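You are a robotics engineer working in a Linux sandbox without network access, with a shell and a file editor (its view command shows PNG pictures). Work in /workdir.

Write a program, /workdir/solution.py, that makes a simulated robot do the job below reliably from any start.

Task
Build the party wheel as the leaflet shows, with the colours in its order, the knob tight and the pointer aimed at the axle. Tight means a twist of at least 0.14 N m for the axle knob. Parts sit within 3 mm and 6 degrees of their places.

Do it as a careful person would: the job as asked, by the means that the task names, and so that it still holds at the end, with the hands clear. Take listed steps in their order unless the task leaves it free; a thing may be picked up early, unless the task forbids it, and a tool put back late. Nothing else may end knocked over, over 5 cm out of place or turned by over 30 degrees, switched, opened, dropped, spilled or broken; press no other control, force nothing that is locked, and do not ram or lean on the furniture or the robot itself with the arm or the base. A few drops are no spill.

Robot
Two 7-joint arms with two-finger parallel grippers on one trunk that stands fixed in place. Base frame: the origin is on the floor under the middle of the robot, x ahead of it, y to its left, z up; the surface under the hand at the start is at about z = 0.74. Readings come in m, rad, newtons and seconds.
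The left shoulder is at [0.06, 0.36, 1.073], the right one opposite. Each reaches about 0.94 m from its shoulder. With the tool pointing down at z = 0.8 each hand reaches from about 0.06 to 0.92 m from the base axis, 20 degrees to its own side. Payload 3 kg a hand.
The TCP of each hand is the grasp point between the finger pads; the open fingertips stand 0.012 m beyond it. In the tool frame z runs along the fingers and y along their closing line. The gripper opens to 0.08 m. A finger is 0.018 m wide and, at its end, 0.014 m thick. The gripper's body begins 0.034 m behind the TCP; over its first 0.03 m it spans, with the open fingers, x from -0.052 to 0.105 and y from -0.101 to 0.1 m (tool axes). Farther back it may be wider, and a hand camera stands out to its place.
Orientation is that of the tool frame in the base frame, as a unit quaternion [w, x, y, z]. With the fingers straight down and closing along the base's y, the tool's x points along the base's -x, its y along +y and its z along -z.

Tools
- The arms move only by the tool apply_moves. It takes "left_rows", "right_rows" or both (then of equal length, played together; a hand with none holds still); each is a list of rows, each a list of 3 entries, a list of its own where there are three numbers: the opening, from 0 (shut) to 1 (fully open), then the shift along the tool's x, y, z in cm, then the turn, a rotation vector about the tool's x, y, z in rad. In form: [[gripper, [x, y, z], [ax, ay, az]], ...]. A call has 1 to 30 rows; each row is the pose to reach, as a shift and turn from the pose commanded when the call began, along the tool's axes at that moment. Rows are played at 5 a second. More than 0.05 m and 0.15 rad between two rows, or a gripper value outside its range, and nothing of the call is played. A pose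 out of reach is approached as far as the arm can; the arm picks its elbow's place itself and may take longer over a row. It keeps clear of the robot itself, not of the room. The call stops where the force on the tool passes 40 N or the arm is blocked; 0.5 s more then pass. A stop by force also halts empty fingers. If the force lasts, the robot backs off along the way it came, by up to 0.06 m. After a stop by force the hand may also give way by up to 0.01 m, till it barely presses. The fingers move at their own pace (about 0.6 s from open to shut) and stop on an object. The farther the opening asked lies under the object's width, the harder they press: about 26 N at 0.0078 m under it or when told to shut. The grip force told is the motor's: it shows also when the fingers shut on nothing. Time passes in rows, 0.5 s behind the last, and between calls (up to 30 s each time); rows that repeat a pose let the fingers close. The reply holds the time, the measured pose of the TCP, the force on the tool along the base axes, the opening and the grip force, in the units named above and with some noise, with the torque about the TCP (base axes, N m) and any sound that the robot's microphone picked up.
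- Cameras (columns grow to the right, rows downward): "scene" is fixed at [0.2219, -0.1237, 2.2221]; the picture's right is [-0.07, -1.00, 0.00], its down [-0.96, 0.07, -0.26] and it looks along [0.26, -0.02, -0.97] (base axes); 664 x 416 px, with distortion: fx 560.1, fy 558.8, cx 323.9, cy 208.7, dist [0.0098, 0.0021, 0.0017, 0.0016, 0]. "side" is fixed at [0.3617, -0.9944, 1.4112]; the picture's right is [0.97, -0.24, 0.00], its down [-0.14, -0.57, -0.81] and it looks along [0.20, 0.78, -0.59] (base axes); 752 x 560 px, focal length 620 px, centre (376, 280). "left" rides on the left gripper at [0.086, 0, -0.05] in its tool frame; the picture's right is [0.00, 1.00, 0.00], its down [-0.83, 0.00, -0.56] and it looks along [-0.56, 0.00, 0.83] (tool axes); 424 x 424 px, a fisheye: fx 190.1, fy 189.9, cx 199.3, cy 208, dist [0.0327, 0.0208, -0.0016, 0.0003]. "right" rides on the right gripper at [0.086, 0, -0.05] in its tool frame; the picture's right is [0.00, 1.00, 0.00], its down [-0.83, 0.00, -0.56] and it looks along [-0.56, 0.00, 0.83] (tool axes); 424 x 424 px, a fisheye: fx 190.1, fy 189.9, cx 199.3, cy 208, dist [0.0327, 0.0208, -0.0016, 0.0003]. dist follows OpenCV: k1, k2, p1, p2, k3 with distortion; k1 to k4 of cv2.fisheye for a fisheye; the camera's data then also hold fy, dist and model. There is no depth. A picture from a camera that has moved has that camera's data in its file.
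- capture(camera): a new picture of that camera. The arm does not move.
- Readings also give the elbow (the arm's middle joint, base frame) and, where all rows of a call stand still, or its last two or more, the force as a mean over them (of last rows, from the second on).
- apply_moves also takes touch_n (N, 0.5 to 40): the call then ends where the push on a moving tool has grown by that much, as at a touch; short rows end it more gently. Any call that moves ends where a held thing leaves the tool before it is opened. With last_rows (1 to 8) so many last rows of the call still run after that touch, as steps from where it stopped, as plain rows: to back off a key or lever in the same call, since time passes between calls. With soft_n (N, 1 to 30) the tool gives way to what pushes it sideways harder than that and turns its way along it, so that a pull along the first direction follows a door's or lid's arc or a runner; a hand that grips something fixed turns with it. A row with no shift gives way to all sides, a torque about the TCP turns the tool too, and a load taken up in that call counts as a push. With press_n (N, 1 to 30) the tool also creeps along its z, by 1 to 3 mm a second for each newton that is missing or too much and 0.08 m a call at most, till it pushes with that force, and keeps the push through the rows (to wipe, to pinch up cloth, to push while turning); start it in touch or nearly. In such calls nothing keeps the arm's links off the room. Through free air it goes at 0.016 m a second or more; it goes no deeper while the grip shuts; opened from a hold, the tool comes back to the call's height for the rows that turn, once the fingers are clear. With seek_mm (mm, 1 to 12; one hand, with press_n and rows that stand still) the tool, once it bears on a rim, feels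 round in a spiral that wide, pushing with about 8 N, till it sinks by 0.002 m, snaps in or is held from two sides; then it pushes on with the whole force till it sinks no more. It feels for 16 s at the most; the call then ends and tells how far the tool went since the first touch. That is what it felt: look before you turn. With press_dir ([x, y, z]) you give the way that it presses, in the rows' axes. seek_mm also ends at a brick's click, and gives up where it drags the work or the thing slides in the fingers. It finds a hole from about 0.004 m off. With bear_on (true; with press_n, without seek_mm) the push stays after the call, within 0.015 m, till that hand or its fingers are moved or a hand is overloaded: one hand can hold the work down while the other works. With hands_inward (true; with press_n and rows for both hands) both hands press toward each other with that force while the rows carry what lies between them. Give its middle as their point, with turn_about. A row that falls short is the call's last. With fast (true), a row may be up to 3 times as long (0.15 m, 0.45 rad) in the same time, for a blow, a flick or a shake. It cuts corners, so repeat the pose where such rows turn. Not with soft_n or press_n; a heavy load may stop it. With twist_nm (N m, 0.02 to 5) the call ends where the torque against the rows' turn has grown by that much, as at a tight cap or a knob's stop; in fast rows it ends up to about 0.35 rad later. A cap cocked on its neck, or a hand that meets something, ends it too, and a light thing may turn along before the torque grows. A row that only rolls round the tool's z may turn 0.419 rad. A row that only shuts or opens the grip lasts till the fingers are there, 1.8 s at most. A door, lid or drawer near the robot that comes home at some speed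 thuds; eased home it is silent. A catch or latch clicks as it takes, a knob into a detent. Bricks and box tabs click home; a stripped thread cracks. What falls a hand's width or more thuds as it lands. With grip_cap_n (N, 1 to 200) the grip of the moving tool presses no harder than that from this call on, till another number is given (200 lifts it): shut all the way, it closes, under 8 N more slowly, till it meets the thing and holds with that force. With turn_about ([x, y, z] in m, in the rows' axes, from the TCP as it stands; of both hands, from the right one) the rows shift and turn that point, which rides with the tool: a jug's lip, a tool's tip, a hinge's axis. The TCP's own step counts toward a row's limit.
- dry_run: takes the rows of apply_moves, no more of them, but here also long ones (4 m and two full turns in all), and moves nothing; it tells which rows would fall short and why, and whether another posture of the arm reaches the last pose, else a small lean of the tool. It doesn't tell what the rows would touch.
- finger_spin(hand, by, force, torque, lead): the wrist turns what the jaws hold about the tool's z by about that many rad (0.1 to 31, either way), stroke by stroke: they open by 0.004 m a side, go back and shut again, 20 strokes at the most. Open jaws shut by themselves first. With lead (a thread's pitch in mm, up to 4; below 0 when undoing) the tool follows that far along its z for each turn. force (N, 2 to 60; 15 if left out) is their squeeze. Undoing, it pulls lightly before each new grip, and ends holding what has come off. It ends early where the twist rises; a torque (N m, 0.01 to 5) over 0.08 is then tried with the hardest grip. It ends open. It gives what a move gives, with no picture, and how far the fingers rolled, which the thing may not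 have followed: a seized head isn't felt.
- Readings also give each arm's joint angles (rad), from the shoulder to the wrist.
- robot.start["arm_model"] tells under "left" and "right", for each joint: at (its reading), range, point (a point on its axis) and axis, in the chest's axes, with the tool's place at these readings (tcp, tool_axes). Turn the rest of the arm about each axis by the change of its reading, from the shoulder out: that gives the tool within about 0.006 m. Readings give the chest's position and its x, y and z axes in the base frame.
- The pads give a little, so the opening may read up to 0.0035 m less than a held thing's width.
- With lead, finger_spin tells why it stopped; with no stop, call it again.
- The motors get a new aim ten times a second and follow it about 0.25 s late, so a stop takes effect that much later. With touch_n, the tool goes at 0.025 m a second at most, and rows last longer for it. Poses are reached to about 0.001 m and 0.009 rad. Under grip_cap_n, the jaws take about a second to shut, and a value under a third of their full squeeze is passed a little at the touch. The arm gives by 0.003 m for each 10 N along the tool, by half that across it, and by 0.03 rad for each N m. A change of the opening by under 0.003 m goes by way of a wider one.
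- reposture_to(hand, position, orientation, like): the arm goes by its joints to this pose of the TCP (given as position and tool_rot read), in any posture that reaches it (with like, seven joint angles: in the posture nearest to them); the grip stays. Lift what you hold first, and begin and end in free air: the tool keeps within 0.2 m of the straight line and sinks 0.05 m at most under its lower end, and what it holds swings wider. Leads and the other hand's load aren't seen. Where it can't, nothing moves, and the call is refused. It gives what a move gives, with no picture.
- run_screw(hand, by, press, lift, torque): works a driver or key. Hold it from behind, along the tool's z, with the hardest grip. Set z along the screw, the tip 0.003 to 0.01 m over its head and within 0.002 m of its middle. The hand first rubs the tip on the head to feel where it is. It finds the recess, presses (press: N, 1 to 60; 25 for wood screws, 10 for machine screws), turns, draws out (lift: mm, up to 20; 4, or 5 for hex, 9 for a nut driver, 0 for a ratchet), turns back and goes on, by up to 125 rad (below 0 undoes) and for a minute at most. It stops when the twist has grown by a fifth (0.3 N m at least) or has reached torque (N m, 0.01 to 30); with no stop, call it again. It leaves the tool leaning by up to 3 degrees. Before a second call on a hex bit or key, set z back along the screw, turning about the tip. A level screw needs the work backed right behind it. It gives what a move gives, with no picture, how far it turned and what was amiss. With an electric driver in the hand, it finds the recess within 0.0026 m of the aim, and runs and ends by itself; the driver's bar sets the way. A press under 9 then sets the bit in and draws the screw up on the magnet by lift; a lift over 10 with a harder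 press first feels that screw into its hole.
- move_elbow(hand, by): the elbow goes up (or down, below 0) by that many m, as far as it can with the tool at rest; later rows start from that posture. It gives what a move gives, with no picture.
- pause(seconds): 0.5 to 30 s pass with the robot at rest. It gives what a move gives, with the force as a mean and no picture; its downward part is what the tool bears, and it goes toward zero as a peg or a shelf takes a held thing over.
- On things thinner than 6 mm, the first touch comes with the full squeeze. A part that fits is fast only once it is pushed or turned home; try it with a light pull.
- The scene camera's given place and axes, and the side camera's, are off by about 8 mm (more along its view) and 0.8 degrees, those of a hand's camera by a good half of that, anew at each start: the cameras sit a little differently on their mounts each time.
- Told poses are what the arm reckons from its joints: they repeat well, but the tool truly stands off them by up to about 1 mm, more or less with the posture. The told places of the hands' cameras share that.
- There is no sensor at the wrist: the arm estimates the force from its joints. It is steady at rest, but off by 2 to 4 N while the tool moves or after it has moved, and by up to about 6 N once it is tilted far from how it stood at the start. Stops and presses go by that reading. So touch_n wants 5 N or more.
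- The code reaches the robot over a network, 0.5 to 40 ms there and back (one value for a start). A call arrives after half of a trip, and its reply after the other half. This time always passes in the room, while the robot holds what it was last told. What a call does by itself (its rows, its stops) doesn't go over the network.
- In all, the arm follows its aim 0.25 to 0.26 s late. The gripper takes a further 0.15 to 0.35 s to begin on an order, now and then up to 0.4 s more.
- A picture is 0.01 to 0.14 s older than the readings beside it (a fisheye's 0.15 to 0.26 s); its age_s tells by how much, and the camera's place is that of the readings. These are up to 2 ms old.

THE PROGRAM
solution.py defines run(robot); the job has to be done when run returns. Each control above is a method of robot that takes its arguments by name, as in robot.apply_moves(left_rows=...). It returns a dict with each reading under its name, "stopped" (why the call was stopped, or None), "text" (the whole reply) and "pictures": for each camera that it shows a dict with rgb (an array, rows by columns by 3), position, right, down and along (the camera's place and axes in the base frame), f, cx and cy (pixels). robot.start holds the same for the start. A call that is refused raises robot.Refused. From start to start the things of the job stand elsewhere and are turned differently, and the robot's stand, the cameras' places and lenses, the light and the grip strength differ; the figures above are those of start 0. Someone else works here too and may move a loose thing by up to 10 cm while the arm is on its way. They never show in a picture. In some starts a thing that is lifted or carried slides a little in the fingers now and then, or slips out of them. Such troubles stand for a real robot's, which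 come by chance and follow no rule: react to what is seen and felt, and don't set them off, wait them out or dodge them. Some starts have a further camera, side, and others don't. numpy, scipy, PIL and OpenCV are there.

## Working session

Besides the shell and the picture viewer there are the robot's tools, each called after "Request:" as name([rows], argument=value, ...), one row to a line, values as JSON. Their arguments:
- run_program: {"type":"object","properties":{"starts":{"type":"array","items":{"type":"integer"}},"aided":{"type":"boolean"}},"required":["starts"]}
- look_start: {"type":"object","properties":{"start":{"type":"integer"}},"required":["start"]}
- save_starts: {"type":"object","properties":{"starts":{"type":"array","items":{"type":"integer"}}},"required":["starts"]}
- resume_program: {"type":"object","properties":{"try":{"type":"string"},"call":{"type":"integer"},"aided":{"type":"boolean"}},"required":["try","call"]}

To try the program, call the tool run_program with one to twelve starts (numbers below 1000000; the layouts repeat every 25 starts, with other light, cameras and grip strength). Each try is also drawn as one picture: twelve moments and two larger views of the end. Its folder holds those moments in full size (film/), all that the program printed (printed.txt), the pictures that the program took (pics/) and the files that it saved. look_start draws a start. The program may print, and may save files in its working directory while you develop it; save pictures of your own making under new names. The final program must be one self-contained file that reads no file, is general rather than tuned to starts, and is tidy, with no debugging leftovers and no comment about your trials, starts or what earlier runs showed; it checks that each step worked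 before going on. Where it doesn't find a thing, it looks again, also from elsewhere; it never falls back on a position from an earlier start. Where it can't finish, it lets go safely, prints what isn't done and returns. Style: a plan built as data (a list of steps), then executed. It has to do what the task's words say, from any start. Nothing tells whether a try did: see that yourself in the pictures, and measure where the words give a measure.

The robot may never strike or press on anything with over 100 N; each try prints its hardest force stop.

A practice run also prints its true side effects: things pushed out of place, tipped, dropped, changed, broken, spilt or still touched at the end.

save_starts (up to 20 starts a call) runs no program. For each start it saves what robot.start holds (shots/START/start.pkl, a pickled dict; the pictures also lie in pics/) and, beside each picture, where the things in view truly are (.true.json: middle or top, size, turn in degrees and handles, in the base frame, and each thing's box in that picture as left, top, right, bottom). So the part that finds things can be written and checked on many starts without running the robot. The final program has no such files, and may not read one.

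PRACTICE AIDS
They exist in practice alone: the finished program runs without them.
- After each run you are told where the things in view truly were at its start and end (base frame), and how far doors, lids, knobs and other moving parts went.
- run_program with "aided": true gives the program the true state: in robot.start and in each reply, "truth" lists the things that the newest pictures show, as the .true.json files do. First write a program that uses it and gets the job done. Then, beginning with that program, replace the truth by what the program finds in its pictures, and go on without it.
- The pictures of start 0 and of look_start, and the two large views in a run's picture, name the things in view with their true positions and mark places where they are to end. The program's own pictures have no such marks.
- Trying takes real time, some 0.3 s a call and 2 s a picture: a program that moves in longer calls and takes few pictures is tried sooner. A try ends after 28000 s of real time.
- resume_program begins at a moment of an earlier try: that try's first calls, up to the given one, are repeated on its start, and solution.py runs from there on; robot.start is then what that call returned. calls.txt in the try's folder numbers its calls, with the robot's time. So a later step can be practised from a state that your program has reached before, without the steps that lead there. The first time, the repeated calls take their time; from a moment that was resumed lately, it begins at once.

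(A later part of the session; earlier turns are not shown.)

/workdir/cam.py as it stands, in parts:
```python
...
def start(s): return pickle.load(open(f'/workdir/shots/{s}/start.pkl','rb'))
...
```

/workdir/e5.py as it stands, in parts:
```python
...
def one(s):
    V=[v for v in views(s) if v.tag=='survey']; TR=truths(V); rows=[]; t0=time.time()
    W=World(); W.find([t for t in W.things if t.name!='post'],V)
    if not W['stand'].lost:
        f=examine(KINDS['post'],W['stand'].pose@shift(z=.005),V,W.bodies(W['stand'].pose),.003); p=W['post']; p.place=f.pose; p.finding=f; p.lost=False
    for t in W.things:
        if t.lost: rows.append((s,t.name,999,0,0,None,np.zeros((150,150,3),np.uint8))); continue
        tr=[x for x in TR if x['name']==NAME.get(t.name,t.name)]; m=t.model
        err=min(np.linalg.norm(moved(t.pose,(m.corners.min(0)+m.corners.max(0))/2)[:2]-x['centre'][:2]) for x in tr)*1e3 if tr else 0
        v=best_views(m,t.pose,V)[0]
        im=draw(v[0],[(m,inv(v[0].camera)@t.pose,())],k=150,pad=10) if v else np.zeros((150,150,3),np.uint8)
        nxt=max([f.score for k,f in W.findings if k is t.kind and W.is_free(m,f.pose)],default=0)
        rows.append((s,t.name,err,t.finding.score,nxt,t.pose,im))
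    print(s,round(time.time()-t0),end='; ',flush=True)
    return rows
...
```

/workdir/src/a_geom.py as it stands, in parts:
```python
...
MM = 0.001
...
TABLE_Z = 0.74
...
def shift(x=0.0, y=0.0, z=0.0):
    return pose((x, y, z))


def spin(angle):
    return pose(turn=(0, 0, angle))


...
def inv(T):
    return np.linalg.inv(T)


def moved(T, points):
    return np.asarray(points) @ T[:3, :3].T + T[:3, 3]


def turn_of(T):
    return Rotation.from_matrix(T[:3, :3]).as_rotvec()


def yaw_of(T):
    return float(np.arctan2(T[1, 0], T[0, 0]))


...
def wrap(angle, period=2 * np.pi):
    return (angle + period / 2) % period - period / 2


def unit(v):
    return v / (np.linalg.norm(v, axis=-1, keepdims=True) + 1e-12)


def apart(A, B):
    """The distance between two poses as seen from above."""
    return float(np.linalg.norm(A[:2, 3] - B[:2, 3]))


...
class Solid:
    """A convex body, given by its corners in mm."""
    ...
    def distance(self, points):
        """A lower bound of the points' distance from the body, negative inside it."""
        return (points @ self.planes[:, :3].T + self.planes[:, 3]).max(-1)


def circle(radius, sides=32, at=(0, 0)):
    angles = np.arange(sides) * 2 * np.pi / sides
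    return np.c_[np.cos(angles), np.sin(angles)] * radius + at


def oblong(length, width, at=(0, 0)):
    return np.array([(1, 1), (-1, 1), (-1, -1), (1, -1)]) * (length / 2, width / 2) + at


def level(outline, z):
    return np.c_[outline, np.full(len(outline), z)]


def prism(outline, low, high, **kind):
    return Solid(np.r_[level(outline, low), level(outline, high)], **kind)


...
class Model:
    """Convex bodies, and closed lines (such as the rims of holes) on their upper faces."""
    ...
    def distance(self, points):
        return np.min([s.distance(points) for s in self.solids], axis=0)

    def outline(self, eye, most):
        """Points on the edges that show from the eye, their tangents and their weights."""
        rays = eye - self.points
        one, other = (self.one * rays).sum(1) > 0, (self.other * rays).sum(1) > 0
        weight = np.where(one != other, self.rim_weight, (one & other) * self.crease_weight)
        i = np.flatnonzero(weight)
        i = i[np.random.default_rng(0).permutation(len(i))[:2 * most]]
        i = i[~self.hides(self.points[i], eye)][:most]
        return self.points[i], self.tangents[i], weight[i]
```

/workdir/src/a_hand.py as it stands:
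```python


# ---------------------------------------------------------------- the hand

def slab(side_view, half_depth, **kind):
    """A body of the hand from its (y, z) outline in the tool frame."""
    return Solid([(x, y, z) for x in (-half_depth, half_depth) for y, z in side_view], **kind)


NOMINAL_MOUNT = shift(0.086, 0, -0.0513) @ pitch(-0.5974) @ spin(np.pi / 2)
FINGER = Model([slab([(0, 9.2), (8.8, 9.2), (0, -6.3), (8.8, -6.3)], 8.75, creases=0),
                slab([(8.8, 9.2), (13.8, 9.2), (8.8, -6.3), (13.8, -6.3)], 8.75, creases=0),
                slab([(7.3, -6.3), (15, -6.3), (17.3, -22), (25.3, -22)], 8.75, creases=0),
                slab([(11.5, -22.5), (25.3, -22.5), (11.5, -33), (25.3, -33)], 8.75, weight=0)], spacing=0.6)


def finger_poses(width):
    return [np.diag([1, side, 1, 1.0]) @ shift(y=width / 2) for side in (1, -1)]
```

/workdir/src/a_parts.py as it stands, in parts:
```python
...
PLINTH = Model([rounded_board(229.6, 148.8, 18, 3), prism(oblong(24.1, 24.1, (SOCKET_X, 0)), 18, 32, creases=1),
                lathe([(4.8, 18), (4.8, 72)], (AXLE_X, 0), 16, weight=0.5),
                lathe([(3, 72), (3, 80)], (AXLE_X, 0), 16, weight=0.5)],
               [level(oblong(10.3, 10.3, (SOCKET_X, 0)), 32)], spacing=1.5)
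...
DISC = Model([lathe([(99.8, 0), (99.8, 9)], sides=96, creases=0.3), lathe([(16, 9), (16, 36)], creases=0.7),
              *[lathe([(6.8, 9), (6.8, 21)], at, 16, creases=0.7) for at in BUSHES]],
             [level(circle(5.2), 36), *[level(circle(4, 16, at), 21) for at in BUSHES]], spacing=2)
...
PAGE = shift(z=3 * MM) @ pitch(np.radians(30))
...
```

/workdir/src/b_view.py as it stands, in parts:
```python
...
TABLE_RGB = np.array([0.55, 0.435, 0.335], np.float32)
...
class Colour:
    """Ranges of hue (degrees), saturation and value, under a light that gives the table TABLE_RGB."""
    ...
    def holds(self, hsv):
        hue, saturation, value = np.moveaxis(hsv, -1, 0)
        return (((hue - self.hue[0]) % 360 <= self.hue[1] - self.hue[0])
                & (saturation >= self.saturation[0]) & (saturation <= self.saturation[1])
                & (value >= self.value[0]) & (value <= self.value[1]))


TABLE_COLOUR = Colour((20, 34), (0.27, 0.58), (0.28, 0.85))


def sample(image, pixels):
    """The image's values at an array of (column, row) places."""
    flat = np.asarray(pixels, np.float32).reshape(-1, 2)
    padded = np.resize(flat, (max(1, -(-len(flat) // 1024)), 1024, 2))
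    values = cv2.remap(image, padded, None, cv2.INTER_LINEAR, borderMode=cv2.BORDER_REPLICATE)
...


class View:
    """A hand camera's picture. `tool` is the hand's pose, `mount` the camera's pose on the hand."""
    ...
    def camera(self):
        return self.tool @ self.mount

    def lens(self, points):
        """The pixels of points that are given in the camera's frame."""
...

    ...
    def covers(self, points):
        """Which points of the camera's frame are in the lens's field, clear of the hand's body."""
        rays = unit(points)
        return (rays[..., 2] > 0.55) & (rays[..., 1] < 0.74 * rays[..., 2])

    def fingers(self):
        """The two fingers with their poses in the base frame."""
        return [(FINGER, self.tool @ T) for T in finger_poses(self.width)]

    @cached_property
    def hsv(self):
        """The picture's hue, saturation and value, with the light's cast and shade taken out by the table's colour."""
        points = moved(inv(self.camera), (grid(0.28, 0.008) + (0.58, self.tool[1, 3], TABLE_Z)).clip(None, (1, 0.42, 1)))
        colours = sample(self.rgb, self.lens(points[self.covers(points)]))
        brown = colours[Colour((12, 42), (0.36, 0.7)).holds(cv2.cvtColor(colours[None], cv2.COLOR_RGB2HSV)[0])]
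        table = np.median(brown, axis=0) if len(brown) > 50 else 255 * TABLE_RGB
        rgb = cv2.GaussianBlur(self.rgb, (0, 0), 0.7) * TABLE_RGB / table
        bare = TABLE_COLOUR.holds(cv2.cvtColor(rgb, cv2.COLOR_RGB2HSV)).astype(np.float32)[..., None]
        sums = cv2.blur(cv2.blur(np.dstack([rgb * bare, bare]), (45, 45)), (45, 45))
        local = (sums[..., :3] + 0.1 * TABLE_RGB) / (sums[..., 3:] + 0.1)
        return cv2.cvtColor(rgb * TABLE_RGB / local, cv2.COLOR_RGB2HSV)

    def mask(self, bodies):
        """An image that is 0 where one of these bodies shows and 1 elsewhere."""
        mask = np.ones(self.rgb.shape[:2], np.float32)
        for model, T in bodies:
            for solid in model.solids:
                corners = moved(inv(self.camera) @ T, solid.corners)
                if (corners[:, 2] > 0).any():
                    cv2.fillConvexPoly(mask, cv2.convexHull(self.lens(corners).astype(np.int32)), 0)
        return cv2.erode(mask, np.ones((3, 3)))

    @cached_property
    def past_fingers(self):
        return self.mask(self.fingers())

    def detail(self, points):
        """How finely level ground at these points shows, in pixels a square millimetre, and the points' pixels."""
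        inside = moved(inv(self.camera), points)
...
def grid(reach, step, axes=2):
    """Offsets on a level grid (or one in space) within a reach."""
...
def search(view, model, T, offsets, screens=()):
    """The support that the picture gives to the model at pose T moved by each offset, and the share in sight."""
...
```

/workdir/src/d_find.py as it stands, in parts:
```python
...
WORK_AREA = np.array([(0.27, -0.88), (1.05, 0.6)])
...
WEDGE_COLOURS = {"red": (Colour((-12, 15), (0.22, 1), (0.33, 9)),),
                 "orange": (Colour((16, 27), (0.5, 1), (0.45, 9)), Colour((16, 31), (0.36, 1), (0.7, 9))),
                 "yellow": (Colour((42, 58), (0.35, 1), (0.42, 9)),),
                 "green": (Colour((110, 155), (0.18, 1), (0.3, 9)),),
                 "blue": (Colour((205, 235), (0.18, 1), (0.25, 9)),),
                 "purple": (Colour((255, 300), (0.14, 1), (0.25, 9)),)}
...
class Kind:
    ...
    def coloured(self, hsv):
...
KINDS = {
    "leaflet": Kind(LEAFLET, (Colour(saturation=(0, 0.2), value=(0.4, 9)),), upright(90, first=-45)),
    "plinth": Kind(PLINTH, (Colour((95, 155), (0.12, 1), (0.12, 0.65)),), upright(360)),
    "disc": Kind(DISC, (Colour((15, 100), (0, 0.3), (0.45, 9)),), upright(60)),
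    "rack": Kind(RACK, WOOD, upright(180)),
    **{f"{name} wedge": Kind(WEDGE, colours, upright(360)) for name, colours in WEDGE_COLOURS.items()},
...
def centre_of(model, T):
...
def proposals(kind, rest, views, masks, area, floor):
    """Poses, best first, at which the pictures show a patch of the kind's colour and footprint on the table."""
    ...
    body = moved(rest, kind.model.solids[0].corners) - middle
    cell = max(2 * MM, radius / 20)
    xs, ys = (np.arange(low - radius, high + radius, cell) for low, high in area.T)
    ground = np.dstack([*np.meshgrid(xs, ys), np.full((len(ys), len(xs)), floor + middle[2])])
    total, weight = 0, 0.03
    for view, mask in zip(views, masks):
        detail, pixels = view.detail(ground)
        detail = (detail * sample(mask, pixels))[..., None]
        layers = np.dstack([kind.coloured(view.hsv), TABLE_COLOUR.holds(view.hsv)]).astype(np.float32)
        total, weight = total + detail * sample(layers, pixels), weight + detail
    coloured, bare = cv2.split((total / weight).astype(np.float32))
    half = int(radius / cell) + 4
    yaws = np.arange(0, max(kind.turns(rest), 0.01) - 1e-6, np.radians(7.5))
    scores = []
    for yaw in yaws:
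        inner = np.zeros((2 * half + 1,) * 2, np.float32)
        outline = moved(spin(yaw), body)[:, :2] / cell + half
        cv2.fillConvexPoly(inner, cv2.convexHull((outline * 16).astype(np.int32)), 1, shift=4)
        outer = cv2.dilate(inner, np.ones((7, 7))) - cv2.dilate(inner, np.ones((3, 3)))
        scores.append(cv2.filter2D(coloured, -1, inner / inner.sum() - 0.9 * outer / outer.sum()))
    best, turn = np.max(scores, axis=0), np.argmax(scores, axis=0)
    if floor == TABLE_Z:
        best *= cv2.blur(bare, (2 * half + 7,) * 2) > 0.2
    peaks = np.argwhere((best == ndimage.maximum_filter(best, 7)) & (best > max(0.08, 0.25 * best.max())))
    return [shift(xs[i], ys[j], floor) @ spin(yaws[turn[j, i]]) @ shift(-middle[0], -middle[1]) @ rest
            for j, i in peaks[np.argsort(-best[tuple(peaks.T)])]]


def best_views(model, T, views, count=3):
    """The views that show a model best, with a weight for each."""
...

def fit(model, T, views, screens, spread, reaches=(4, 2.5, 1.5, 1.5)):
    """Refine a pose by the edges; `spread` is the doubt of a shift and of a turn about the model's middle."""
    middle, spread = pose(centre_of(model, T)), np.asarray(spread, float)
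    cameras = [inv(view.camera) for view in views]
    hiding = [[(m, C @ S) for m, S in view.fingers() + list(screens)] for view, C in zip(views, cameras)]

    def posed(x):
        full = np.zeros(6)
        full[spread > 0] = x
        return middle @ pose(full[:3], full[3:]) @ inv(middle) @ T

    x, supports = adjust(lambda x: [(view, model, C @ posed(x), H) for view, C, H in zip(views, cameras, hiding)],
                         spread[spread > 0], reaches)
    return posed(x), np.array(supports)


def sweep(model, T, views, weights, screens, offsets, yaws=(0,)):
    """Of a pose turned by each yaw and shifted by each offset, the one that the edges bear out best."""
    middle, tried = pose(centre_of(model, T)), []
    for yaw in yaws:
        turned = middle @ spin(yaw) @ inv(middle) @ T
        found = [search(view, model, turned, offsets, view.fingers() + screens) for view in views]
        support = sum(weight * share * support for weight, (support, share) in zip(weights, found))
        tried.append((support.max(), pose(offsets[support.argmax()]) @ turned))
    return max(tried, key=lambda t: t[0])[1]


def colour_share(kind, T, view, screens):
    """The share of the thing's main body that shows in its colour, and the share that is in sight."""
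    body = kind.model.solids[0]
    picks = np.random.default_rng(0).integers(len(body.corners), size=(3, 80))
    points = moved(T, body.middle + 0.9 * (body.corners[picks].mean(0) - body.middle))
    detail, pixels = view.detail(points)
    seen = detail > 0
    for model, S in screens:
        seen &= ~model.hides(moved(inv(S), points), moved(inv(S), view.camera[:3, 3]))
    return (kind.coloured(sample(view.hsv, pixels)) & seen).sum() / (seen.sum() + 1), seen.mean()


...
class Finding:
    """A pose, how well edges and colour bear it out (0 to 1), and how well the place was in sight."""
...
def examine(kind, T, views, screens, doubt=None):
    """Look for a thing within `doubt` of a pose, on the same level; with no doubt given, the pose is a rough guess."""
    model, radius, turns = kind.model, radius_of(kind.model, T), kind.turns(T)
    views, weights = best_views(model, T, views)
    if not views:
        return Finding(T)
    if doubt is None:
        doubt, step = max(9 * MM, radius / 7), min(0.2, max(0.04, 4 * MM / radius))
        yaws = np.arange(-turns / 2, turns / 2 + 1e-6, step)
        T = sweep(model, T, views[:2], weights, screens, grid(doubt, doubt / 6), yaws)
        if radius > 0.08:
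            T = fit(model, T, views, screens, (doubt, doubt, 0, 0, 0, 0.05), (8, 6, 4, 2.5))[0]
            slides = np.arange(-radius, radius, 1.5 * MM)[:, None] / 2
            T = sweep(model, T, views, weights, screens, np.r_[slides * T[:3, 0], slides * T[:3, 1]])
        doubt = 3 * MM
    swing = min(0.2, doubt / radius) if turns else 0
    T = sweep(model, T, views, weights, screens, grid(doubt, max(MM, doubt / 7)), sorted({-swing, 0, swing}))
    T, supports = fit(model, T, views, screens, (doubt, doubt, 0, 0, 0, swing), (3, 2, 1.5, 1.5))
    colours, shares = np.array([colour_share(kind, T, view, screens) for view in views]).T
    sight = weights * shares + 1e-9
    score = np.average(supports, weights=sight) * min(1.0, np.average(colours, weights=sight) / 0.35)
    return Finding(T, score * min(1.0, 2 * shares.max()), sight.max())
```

View /workdir/v/a.png

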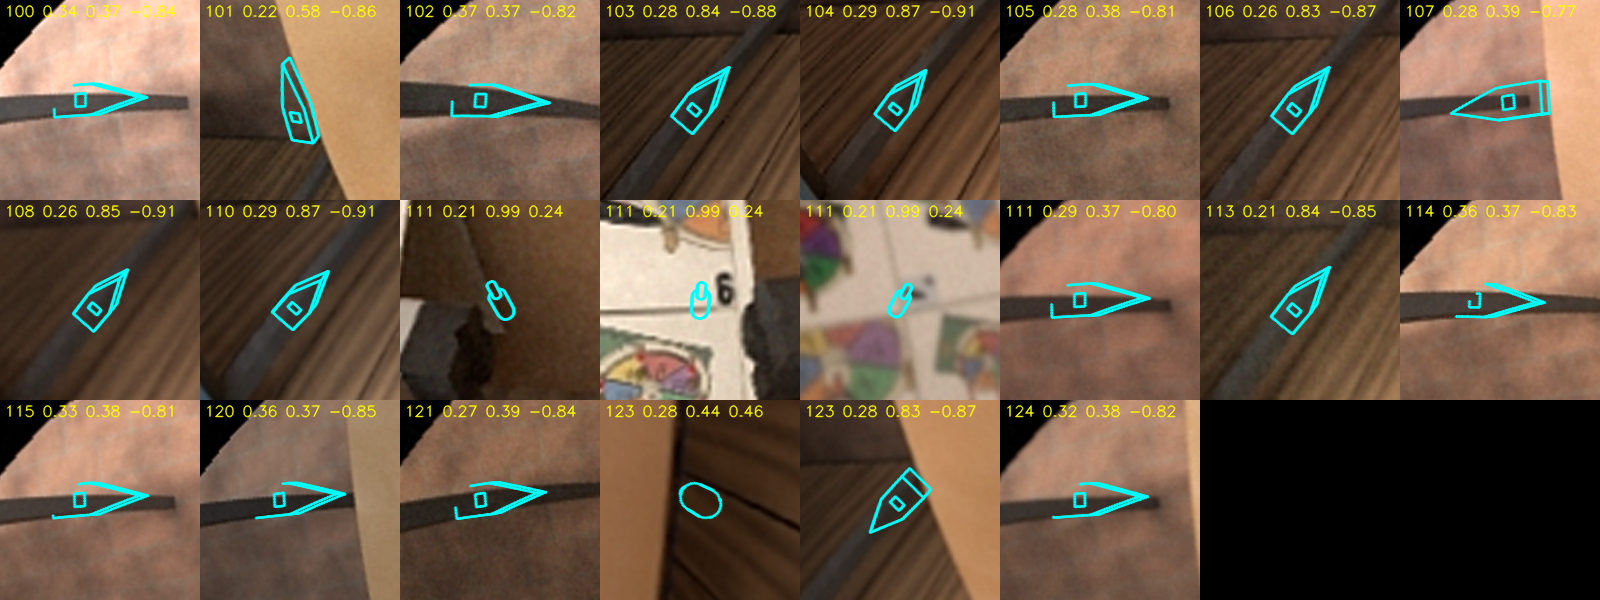

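```bash
cd /workdir; python - <<'E'
s=open('src/b_view.py').read()
i=s.index('    @cached_property\n    def hsv'); j=s.index('    def mask(')
s=s[:i]+'''    @cached_property
    def balanced(self):
        """The picture under a light that gives the table its usual colour."""
        points = moved(inv(self.camera), (grid(0.28, 0.008) + (0.58, self.tool[1, 3], TABLE_Z)).clip(None, (1, 0.42, 1)))
        colours = sample(self.rgb, self.lens(points[self.covers(points)]))
        brown = colours[Colour((12, 42), (0.36, 0.7)).holds(to_hsv(colours[None])[0])] if len(colours) else colours
        table = np.median(brown, axis=0) if len(brown) > 50 else 255 * TABLE_RGB
        return cv2.GaussianBlur(self.rgb, (0, 0), 0.7) * TABLE_RGB / table

    @cached_property
    def bare(self):
        """An image that is 1 where the bare table shows."""
        return TABLE_COLOUR.holds(to_hsv(self.balanced)).astype(np.float32)

    @cached_property
    def hsv(self):
        """The picture's hue, saturation and value, with the shade on the table evened out."""
        sums = cv2.blur(cv2.blur(np.dstack([self.balanced * self.bare[..., None], self.bare]), (45, 45)), (45, 45))
        local = (sums[..., :3] + 0.1 * TABLE_RGB) / (sums[..., 3:] + 0.1)
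        return to_hsv(self.balanced * TABLE_RGB / local)

'''+s[j:]
s=s.replace("TABLE_COLOUR = Colour((20, 34), (0.27, 0.58), (0.28, 0.85))\n","TABLE_COLOUR = Colour((22, 34), (0.27, 0.58), (0.3, 0.85))\n\n\ndef to_hsv(rgb):\n    return cv2.cvtColor(rgb, cv2.COLOR_RGB2HSV)\n")
open('src/b_view.py','w').write(s)

s=open('src/d_find.py').read()
s=s.replace("np.dstack([kind.coloured(view.hsv), TABLE_COLOUR.holds(view.hsv)]).astype(np.float32)","np.dstack([kind.coloured(view.hsv), view.bare, np.ones_like(view.bare)])")
s=s.replace("coloured, bare = cv2.split((total / weight).astype(np.float32))","coloured, bare, seen = cv2.split((total / weight).astype(np.float32))")
s=s.replace('''    if floor == TABLE_Z:
        best *= cv2.blur(bare, (2 * half + 7,) * 2) > 0.2
''','''    if floor == TABLE_Z and radius < 0.08:
        window = (2 * half + 15,) * 2
        best *= cv2.blur(bare, window) > 0.55 * cv2.blur(seen, window)
''')
s=s.replace('''    """The share of the thing's main body that shows in its colour, and the share that is in sight."""''','''    """The share of the thing's main body, as far as it is in sight, that shows in its colour."""''')
s=s.replace("return (kind.coloured(sample(view.hsv, pixels)) & seen).sum() / (seen.sum() + 1), seen.mean()","return ((kind.coloured(sample(view.hsv, pixels)) & seen).sum() + 1) / (seen.sum() + 1)")
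i=s.index("    colours, shares = np.array([colour_share")
s=s[:i]+'''    colours = [colour_share(kind, T, view, screens) for view in views]
    shares = np.array([search(view, model, T, np.zeros((1, 3)), view.fingers() + screens)[1] for view in views])
    sight = weights * shares + 1e-9
    score = np.average(supports, weights=sight) * min(1.0, np.average(colours, weights=sight) / 0.35)
    return Finding(T, score * min(1.0, 3 * shares.max()), sight.max())
'''
open('src/d_find.py','w').write(s)

s=open('src/a_hand.py').read()
s=s.replace('''

def finger_poses''','''FINGER_TIP, FINGER_HALF = 12.3 * MM, 9 * MM
FINGER_BULK = Model([slab([(0, 12.3), (14.5, 12.3), (0, -7), (15, -7)], 9),
                     slab([(7, -7), (15, -7), (11, -34), (26, -22), (26, -34)], 10)], spacing=10)
PALM = Model([Solid(np.r_[level(oblong(40, 202), -34), level(oblong(66, 206), -100)]),
              prism(oblong(33, 100, (-36, 0)), -100, -45),
              Solid(np.r_[level(oblong(38, 40, (87, 0)), -42), level(oblong(38, 40, (87, 0)), -85),
                          level(oblong(10, 16, (30, 0)), -105)]),
              prism(oblong(100, 206), -150, -100)], spacing=10)
WRIST = Model([prism(np.r_[circle(62, 8), circle(55, 8, (88, 0))], -275, -145)], spacing=15)


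def finger_poses''')
open('src/a_hand.py','w').write(s)

s=open('src/a_geom.py').read()
s=s.replace('''    def outline(self, eye, most):''','''    @cached_property
    def cloud(self):
        """The corners, and points a few mm apart on the edges."""
        points = np.r_[self.corners, self.points]
        return points[np.unique(np.round(points / (3 * MM)), axis=0, return_index=True)[1]]

    def outline(self, eye, most):''')
open('src/a_geom.py','w').write(s)
E
cat > src/c_arm.py <<'E'


# ---------------------------------------------------------------- the arms

DOWN = np.diag([-1.0, 1.0, -1.0, 1.0])
FULL_WIDTH = 0.08
ARM_LENGTH, WRIST_OFFSET, WRIST_TO_TOOL = 0.7194, 0.088, 0.207
ROLL_RANGE = (-1.8, 3.35)
PICTURE_AGE = 0.35


class Trouble(Exception):
    """A step did not go as it should."""


class Hand:
    """One arm with its gripper and its camera."""

    def __init__(self, robot, readings, name):
        self.robot, self.readings, self.name = robot, readings, name
        self.side = 1 if name == "left" else -1
        self.shoulder = np.asarray(robot.start["chest position"]) + robot.start["arm_model"][name]["point"][0]
        self.mount = NOMINAL_MOUNT
        self.offset = np.zeros(3)
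        self.opening = FULL_WIDTH

    def reading(self, what):
        return np.asarray(self.readings[f"{self.name}_{what}"], float)

    @property
    def width(self):
        return float(self.reading("width"))

    @property
    def tool(self):
        w, x, y, z = self.reading("tool_rot")
        return pose(self.reading("position") + self.offset, Rotation.from_quat([x, y, z, w]).as_rotvec())

    def call(self, control, **arguments):
        try:
            reply = getattr(self.robot, control)(**arguments)
        except self.robot.Refused as refusal:
            raise Trouble(f"{control} was refused: {refusal}") from refusal
        self.readings.update(reply)
        return reply

    def look(self):
        time.sleep(PICTURE_AGE)
        picture = self.call("capture", camera=self.name)["pictures"][self.name]
        view = View(picture, self.width, self.mount)
        self.offset = view.tool[:3, 3] - self.reading("position")
        return view

    def bearing(self, position):
        return np.arctan2(position[1] - self.shoulder[1], position[0] - self.shoulder[0])

    def split(self, T):
        """A tool pose as position, lean (a level rotation vector) and the wrist's roll."""
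        lean = unit(np.array([T[1, 2], -T[0, 2], 0])) * np.arccos(np.clip(-T[2, 2], -1, 1))
        roll = self.side * (self.bearing(T[:3, 3]) - yaw_of(pose(turn=-lean) @ T @ DOWN))
        middle = sum(ROLL_RANGE) / 2
        return np.array([*T[:3, 3], *lean[:2], middle + wrap(roll - middle)])

    def join(self, q):
        return pose(q[:3], (q[3], q[4], 0)) @ spin(self.bearing(q) - self.side * q[5]) @ DOWN

    def slack(self, T):
        """How much farther the arm could stretch in this pose; negative where it can't get there."""
        reach = T[:3, 3] - WRIST_TO_TOOL * T[:3, 2] - self.shoulder
        lengthwise = reach @ T[:3, 2]
        sideways = np.linalg.norm(reach - lengthwise * T[:3, 2]) - WRIST_OFFSET
        return ARM_LENGTH - float(np.hypot(lengthwise, sideways))

    def body(self, T):
        """The palm and the wrist, whose bulk lies toward the shoulder."""
        back = (self.shoulder - T[:3, 3]) * (1, 1, 0) @ T[:3, :3]
        return [(PALM, T), (WRIST, T @ spin(np.arctan2(back[1], back[0])))]

    @staticmethod
    def fingers(T, opening):
        return [(FINGER_BULK, T @ F) for F in finger_poses(opening)]

    def route(self, stations, stride=0.045, swing=0.14):
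        """Poses a row apart that lead through the stations, without winding up the wrist."""
        here, poses = self.split(self.tool), []
        for station in stations:
            there = self.split(station)
            line = here + (there - here) * np.linspace(0, 1, 21)[:, None]
            yaws = np.array([self.bearing(q) - self.side * q[5] for q in line])
            turn = np.linalg.norm(there[3:5] - here[3:5]) + 20 * np.abs(np.diff(yaws)).max()
            count = int(max(np.linalg.norm(there[:3] - here[:3]) / stride, turn / swing)) + 1
            poses += [self.join(here + (there - here) * (k + 1) / count) for k in range(count)]
            here = there
        return poses

    def rows(self, poses):
        steps = inv(self.tool) @ np.array(poses)
        return {f"{self.name}_rows": [[self.opening / FULL_WIDTH, (100 * S[:3, 3]).tolist(), turn_of(S).tolist()]
                                      for S in steps]}

    def reaches(self, *stations):
        return "fall short" not in self.call("dry_run", **self.rows(self.route(stations, 0.3, 1.0)[-30:]))["text"]

    def play(self, poses, **options):
        """Play the poses as rows; returns why the arm stopped early, or None."""
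        for part in np.array_split(np.array(poses), -(-len(poses) // 30)):
            stopped = self.call("apply_moves", **self.rows(part), **options)["stopped"]
            if stopped:
                return stopped
        return None

    def move(self, *stations, stride=0.045):
        poses = self.route(stations, stride)
        stopped = self.play(poses + poses[-1:])
        if stopped:
            raise Trouble(f"the {self.name} arm stopped: {stopped}")

    def feel(self, goal, force, stride=0.002):
        """Move slowly until the goal or a touch; returns how far short of the goal's height the tool is."""
        self.play(self.route([goal], stride), touch_n=force)
        return self.tool[2, 3] - goal[2, 3]

    def grip(self, opening):
        self.opening = opening
        self.play([self.tool])
E
cat > src/e_world.py <<'E'


# ---------------------------------------------------------------- what is where

TRACE, FOUND, SURE = 0.07, 0.2, 0.3
IN_SIGHT = 0.3
SEARCH_ORDER = (("plinth", "disc"), ("leaflet", "rack"),
                ("stand", "pointer", "knob", "washer", "ring", *(f"{name} wedge" for name in WEDGE_COLOURS)),
                ("post", "peg"))
POST_IN_STAND = shift(z=5 * MM)


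def around(T, reach):
    return np.clip([T[:2, 3] - reach, T[:2, 3] + reach], *WORK_AREA)


@dataclass(eq=False)
class Thing:
    """A thing's `place` is its pose in the frame of its `base`, which is None for a thing that lies loose."""
    name: str
    kind: Kind
    place: np.ndarray = None
    base: "Thing" = None
    lost: bool = True
    held: bool = False
    fitted: bool = False

    @property
    def pose(self):
        return self.place if self.base is None else self.base.pose @ self.place

    @pose.setter
    def pose(self, T):
        self.place = T if self.base is None else inv(self.base.pose) @ T

    @property
    def model(self):
        return self.kind.model

    def settle(self, T, base=None):
        self.base, self.lost, self.held = base, False, False
        self.pose = T


class World:
    """All things on the table, as last seen."""

    def __init__(self):
        self.things = [Thing(name, kind) for name, kind in KINDS.items() for _ in range(6 if name == "peg" else 1)]

    def __getitem__(self, name):
        return next(thing for thing in self.things if thing.name == name)

    def bodies(self, near=None, but=None):
        """The models and poses of the things that stand somewhere: all, or those near a pose."""
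        return [(thing.model, thing.pose) for thing in self.things if not (thing.lost or thing.held or thing is but)
                and (near is None or apart(near, thing.pose) < 0.2 + thing.model.solids[0].radius)]

    def is_free(self, model, T):
        """Whether no known thing stands in this place."""
        points = np.array([centre_of(model, T)] * 2)
        points[1, 2] = moved(T, model.corners)[:, 2].min() + 2 * MM
        return all(m.distance(moved(inv(S), points)).min() > 1.5 * MM for m, S in self.bodies(T))

    def find(self, wanted, views, area=WORK_AREA, least=FOUND, screens=()):
        """Search the views for lost things: the large ones first, and of these the surest first."""
        for names in SEARCH_ORDER:
            group = [thing for thing in wanted if thing.lost and thing.name in names]
            if self["post"] in group and self.find_post_in_stand(views):
                group.remove(self["post"])
            masks = [view.mask(self.bodies() + list(screens)) for view in views] if group else []
            findings = []
            for kind in dict.fromkeys(thing.kind for thing in group):
                count = sum(thing.kind is kind for thing in group)
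                for rest, _ in kind.rests:
                    poses = (T for T in proposals(kind, rest, views, masks, area, TABLE_Z) if self.is_free(kind.model, T))
                    findings += [(kind, examine(kind, T, views, self.bodies(T) + list(screens)))
                                 for T in itertools.islice(poses, count + 3)]
            for kind, finding in sorted(findings, key=lambda f: -f[1].score):
                thing = next((thing for thing in group if thing.lost and thing.kind is kind), None)
                if thing and finding.score > least and self.is_free(kind.model, finding.pose):
                    thing.settle(finding.pose)
                    thing.finding = finding

    def find_post_in_stand(self, views):
        post, stand = self["post"], self["stand"]
        if not stand.lost:
            T = stand.pose @ POST_IN_STAND
            post.finding = examine(post.kind, T, views, self.bodies(T), MM)
            if post.finding.score > 2 * TRACE:
                post.settle(T, stand)
        return not post.lost

    def track(self, view, exact=(), screens=()):
        """Check each thing in sight against a new view. Those in `exact` are measured anew even if they haven't moved."""
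        scores = {}
        for thing in self.things:
            if thing.lost or thing.held or (thing.base is not None and thing.name != "disc"):
                continue
            doubt = 6 * MM if thing in exact else 3 * MM
            finding = examine(thing.kind, thing.pose, [view], self.bodies(thing.pose, thing) + list(screens), doubt)
            if finding.sight < (0.5 * IN_SIGHT if thing in exact else IN_SIGHT):
                continue
            scores[thing] = finding.score
            if finding.score < SURE and self.has_moved(thing, view, finding.score, screens):
                continue
            if finding.score > FOUND and (thing in exact or apart(finding.pose, thing.pose) > 2.5 * MM):
                thing.pose = finding.pose
        return scores

    def has_moved(self, thing, view, score, screens):
        """Look for a better match near a thing that shows poorly; it counts as lost if there is no trace of it."""
        if self["disc"].fitted and thing.name in ("plinth", "disc"):
            return score < FOUND and self.find_wheel([view], screens, max(FOUND, score + 0.1))
        thing.lost = True
        self.find([thing], [view], around(thing.pose, 0.13), max(FOUND, score + 0.1), screens)
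        if thing.lost and score > TRACE:
            thing.lost = False
            return False
        return True

    def find_wheel(self, views, screens, least):
        """Find the disc's rim near where it was, then the plinth's turn under it."""
        plinth, disc = self["plinth"], self["disc"]
        views, weights = best_views(DISC, disc.pose, views)
        if not views:
            return False
        before = plinth.pose
        centred = sweep(DISC, disc.pose, views, weights, list(screens), grid(0.12, 2 * MM))
        plinth.pose = centred @ inv(disc.pose) @ before
        plinth.pose = sweep(PLINTH, plinth.pose, views, weights, [(DISC, centred), *screens], grid(2 * MM, MM),
                            np.radians(np.arange(-60, 60)), pivot=centred[:3, 3])
        finding = examine(disc.kind, disc.pose, views, self.bodies(disc.pose, disc) + list(screens), 6 * MM)
        if finding.score < least:
            plinth.pose = before
            return False
        disc.pose = finding.pose
        return True

    def colour_order(self, views):
        """The wedges' colours in the leaflet's view from above, anticlockwise from the pointer; None if unclear."""
        angles = np.radians(30 + 60 * np.arange(6)[:, None] + np.repeat([-12, 0, 12], 3))
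        radii = np.tile([13, 18, 23], 3)
        spots = np.dstack([0 * angles, -117.5 - radii * np.cos(angles), 48 + radii * np.sin(angles)]) * MM
        spots = moved(self["leaflet"].pose @ PAGE, spots)
        votes, weight = np.zeros((6, 6)), 1e-9
        for view in views:
            detail, pixels = view.detail(spots)
            hue, saturation, _ = np.moveaxis(sample(view.hsv, pixels), -1, 0)
            for k, colours in enumerate(WEDGE_COLOURS.values()):
                likeness = np.exp(-(wrap(hue - np.mean(colours[0].hue), 360) / 20) ** 2) * (saturation > 0.25)
                votes[:, k] += (detail * likeness).sum(1)
            weight = weight + detail.sum(1, keepdims=True)
        sectors, choices = linear_sum_assignment(-votes / weight)
        if (votes / weight)[sectors, choices].min() < 0.3:
            return None
        return [list(WEDGE_COLOURS)[k] for k in choices]
E
python - <<'E'
s=open('/workdir/src/d_find.py').read()
s=s.replace("offsets, yaws=(0,)):","offsets, yaws=(0,), pivot=None):").replace("middle, tried = pose(centre_of(model, T)), []","middle, tried = pose(centre_of(model, T) if pivot is None else pivot), []")
s=s.replace('''def fit(model, T, views, screens, spread, reaches=(4, 2.5, 1.5, 1.5)):
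    """Refine a pose by the edges; `spread` is the doubt of a shift and of a turn about the model's middle."""
    middle, spread = pose(centre_of(model, T)), np.asarray(spread, float)''','''def fit(model, T, views, screens, spread, reaches=(4, 2.5, 1.5, 1.5), frame=None):
    """Refine a pose by the edges; `spread` is the doubt of a shift and a turn, at the model's middle or in a frame."""
    middle, spread = pose(centre_of(model, T)) if frame is None else frame, np.asarray(spread, float)''')
open('/workdir/src/d_find.py','w').write(s)
s=open('/workdir/e5.py').read()
i=s.index("    W=World()"); j=s.index("    for t in W.things:")
s=s[:i]+"    W=World(); W.find(W.things,V); order=W.colour_order(V) if not W['leaflet'].lost else None\n"+s[j:]
s=s.replace("nxt=max([f.score for k,f in W.findings if k is t.kind and W.is_free(m,f.pose)],default=0)","""nxt=0
        if t.name in('pointer','knob') or t is W['peg']:
            e=Thing(t.name,t.kind); W.find([e],V,least=0); nxt=0 if e.lost else e.finding.score""")
s=s.replace("print(s,round(time.time()-t0),end","print(s,round(time.time()-t0),''.join(c[0] for c in order or '?'),end")
open('/workdir/e5.py','w').write(s)
E
export OMP_NUM_THREADS=1 OPENBLAS_NUM_THREADS=1; cp found.pkl found0.pkl; (python e5.py > e5.txt 2>&1 &) ; sleep 50; cat e5.txt
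```

```text
101 46 bogpry; 100 48 bogpry; 
```

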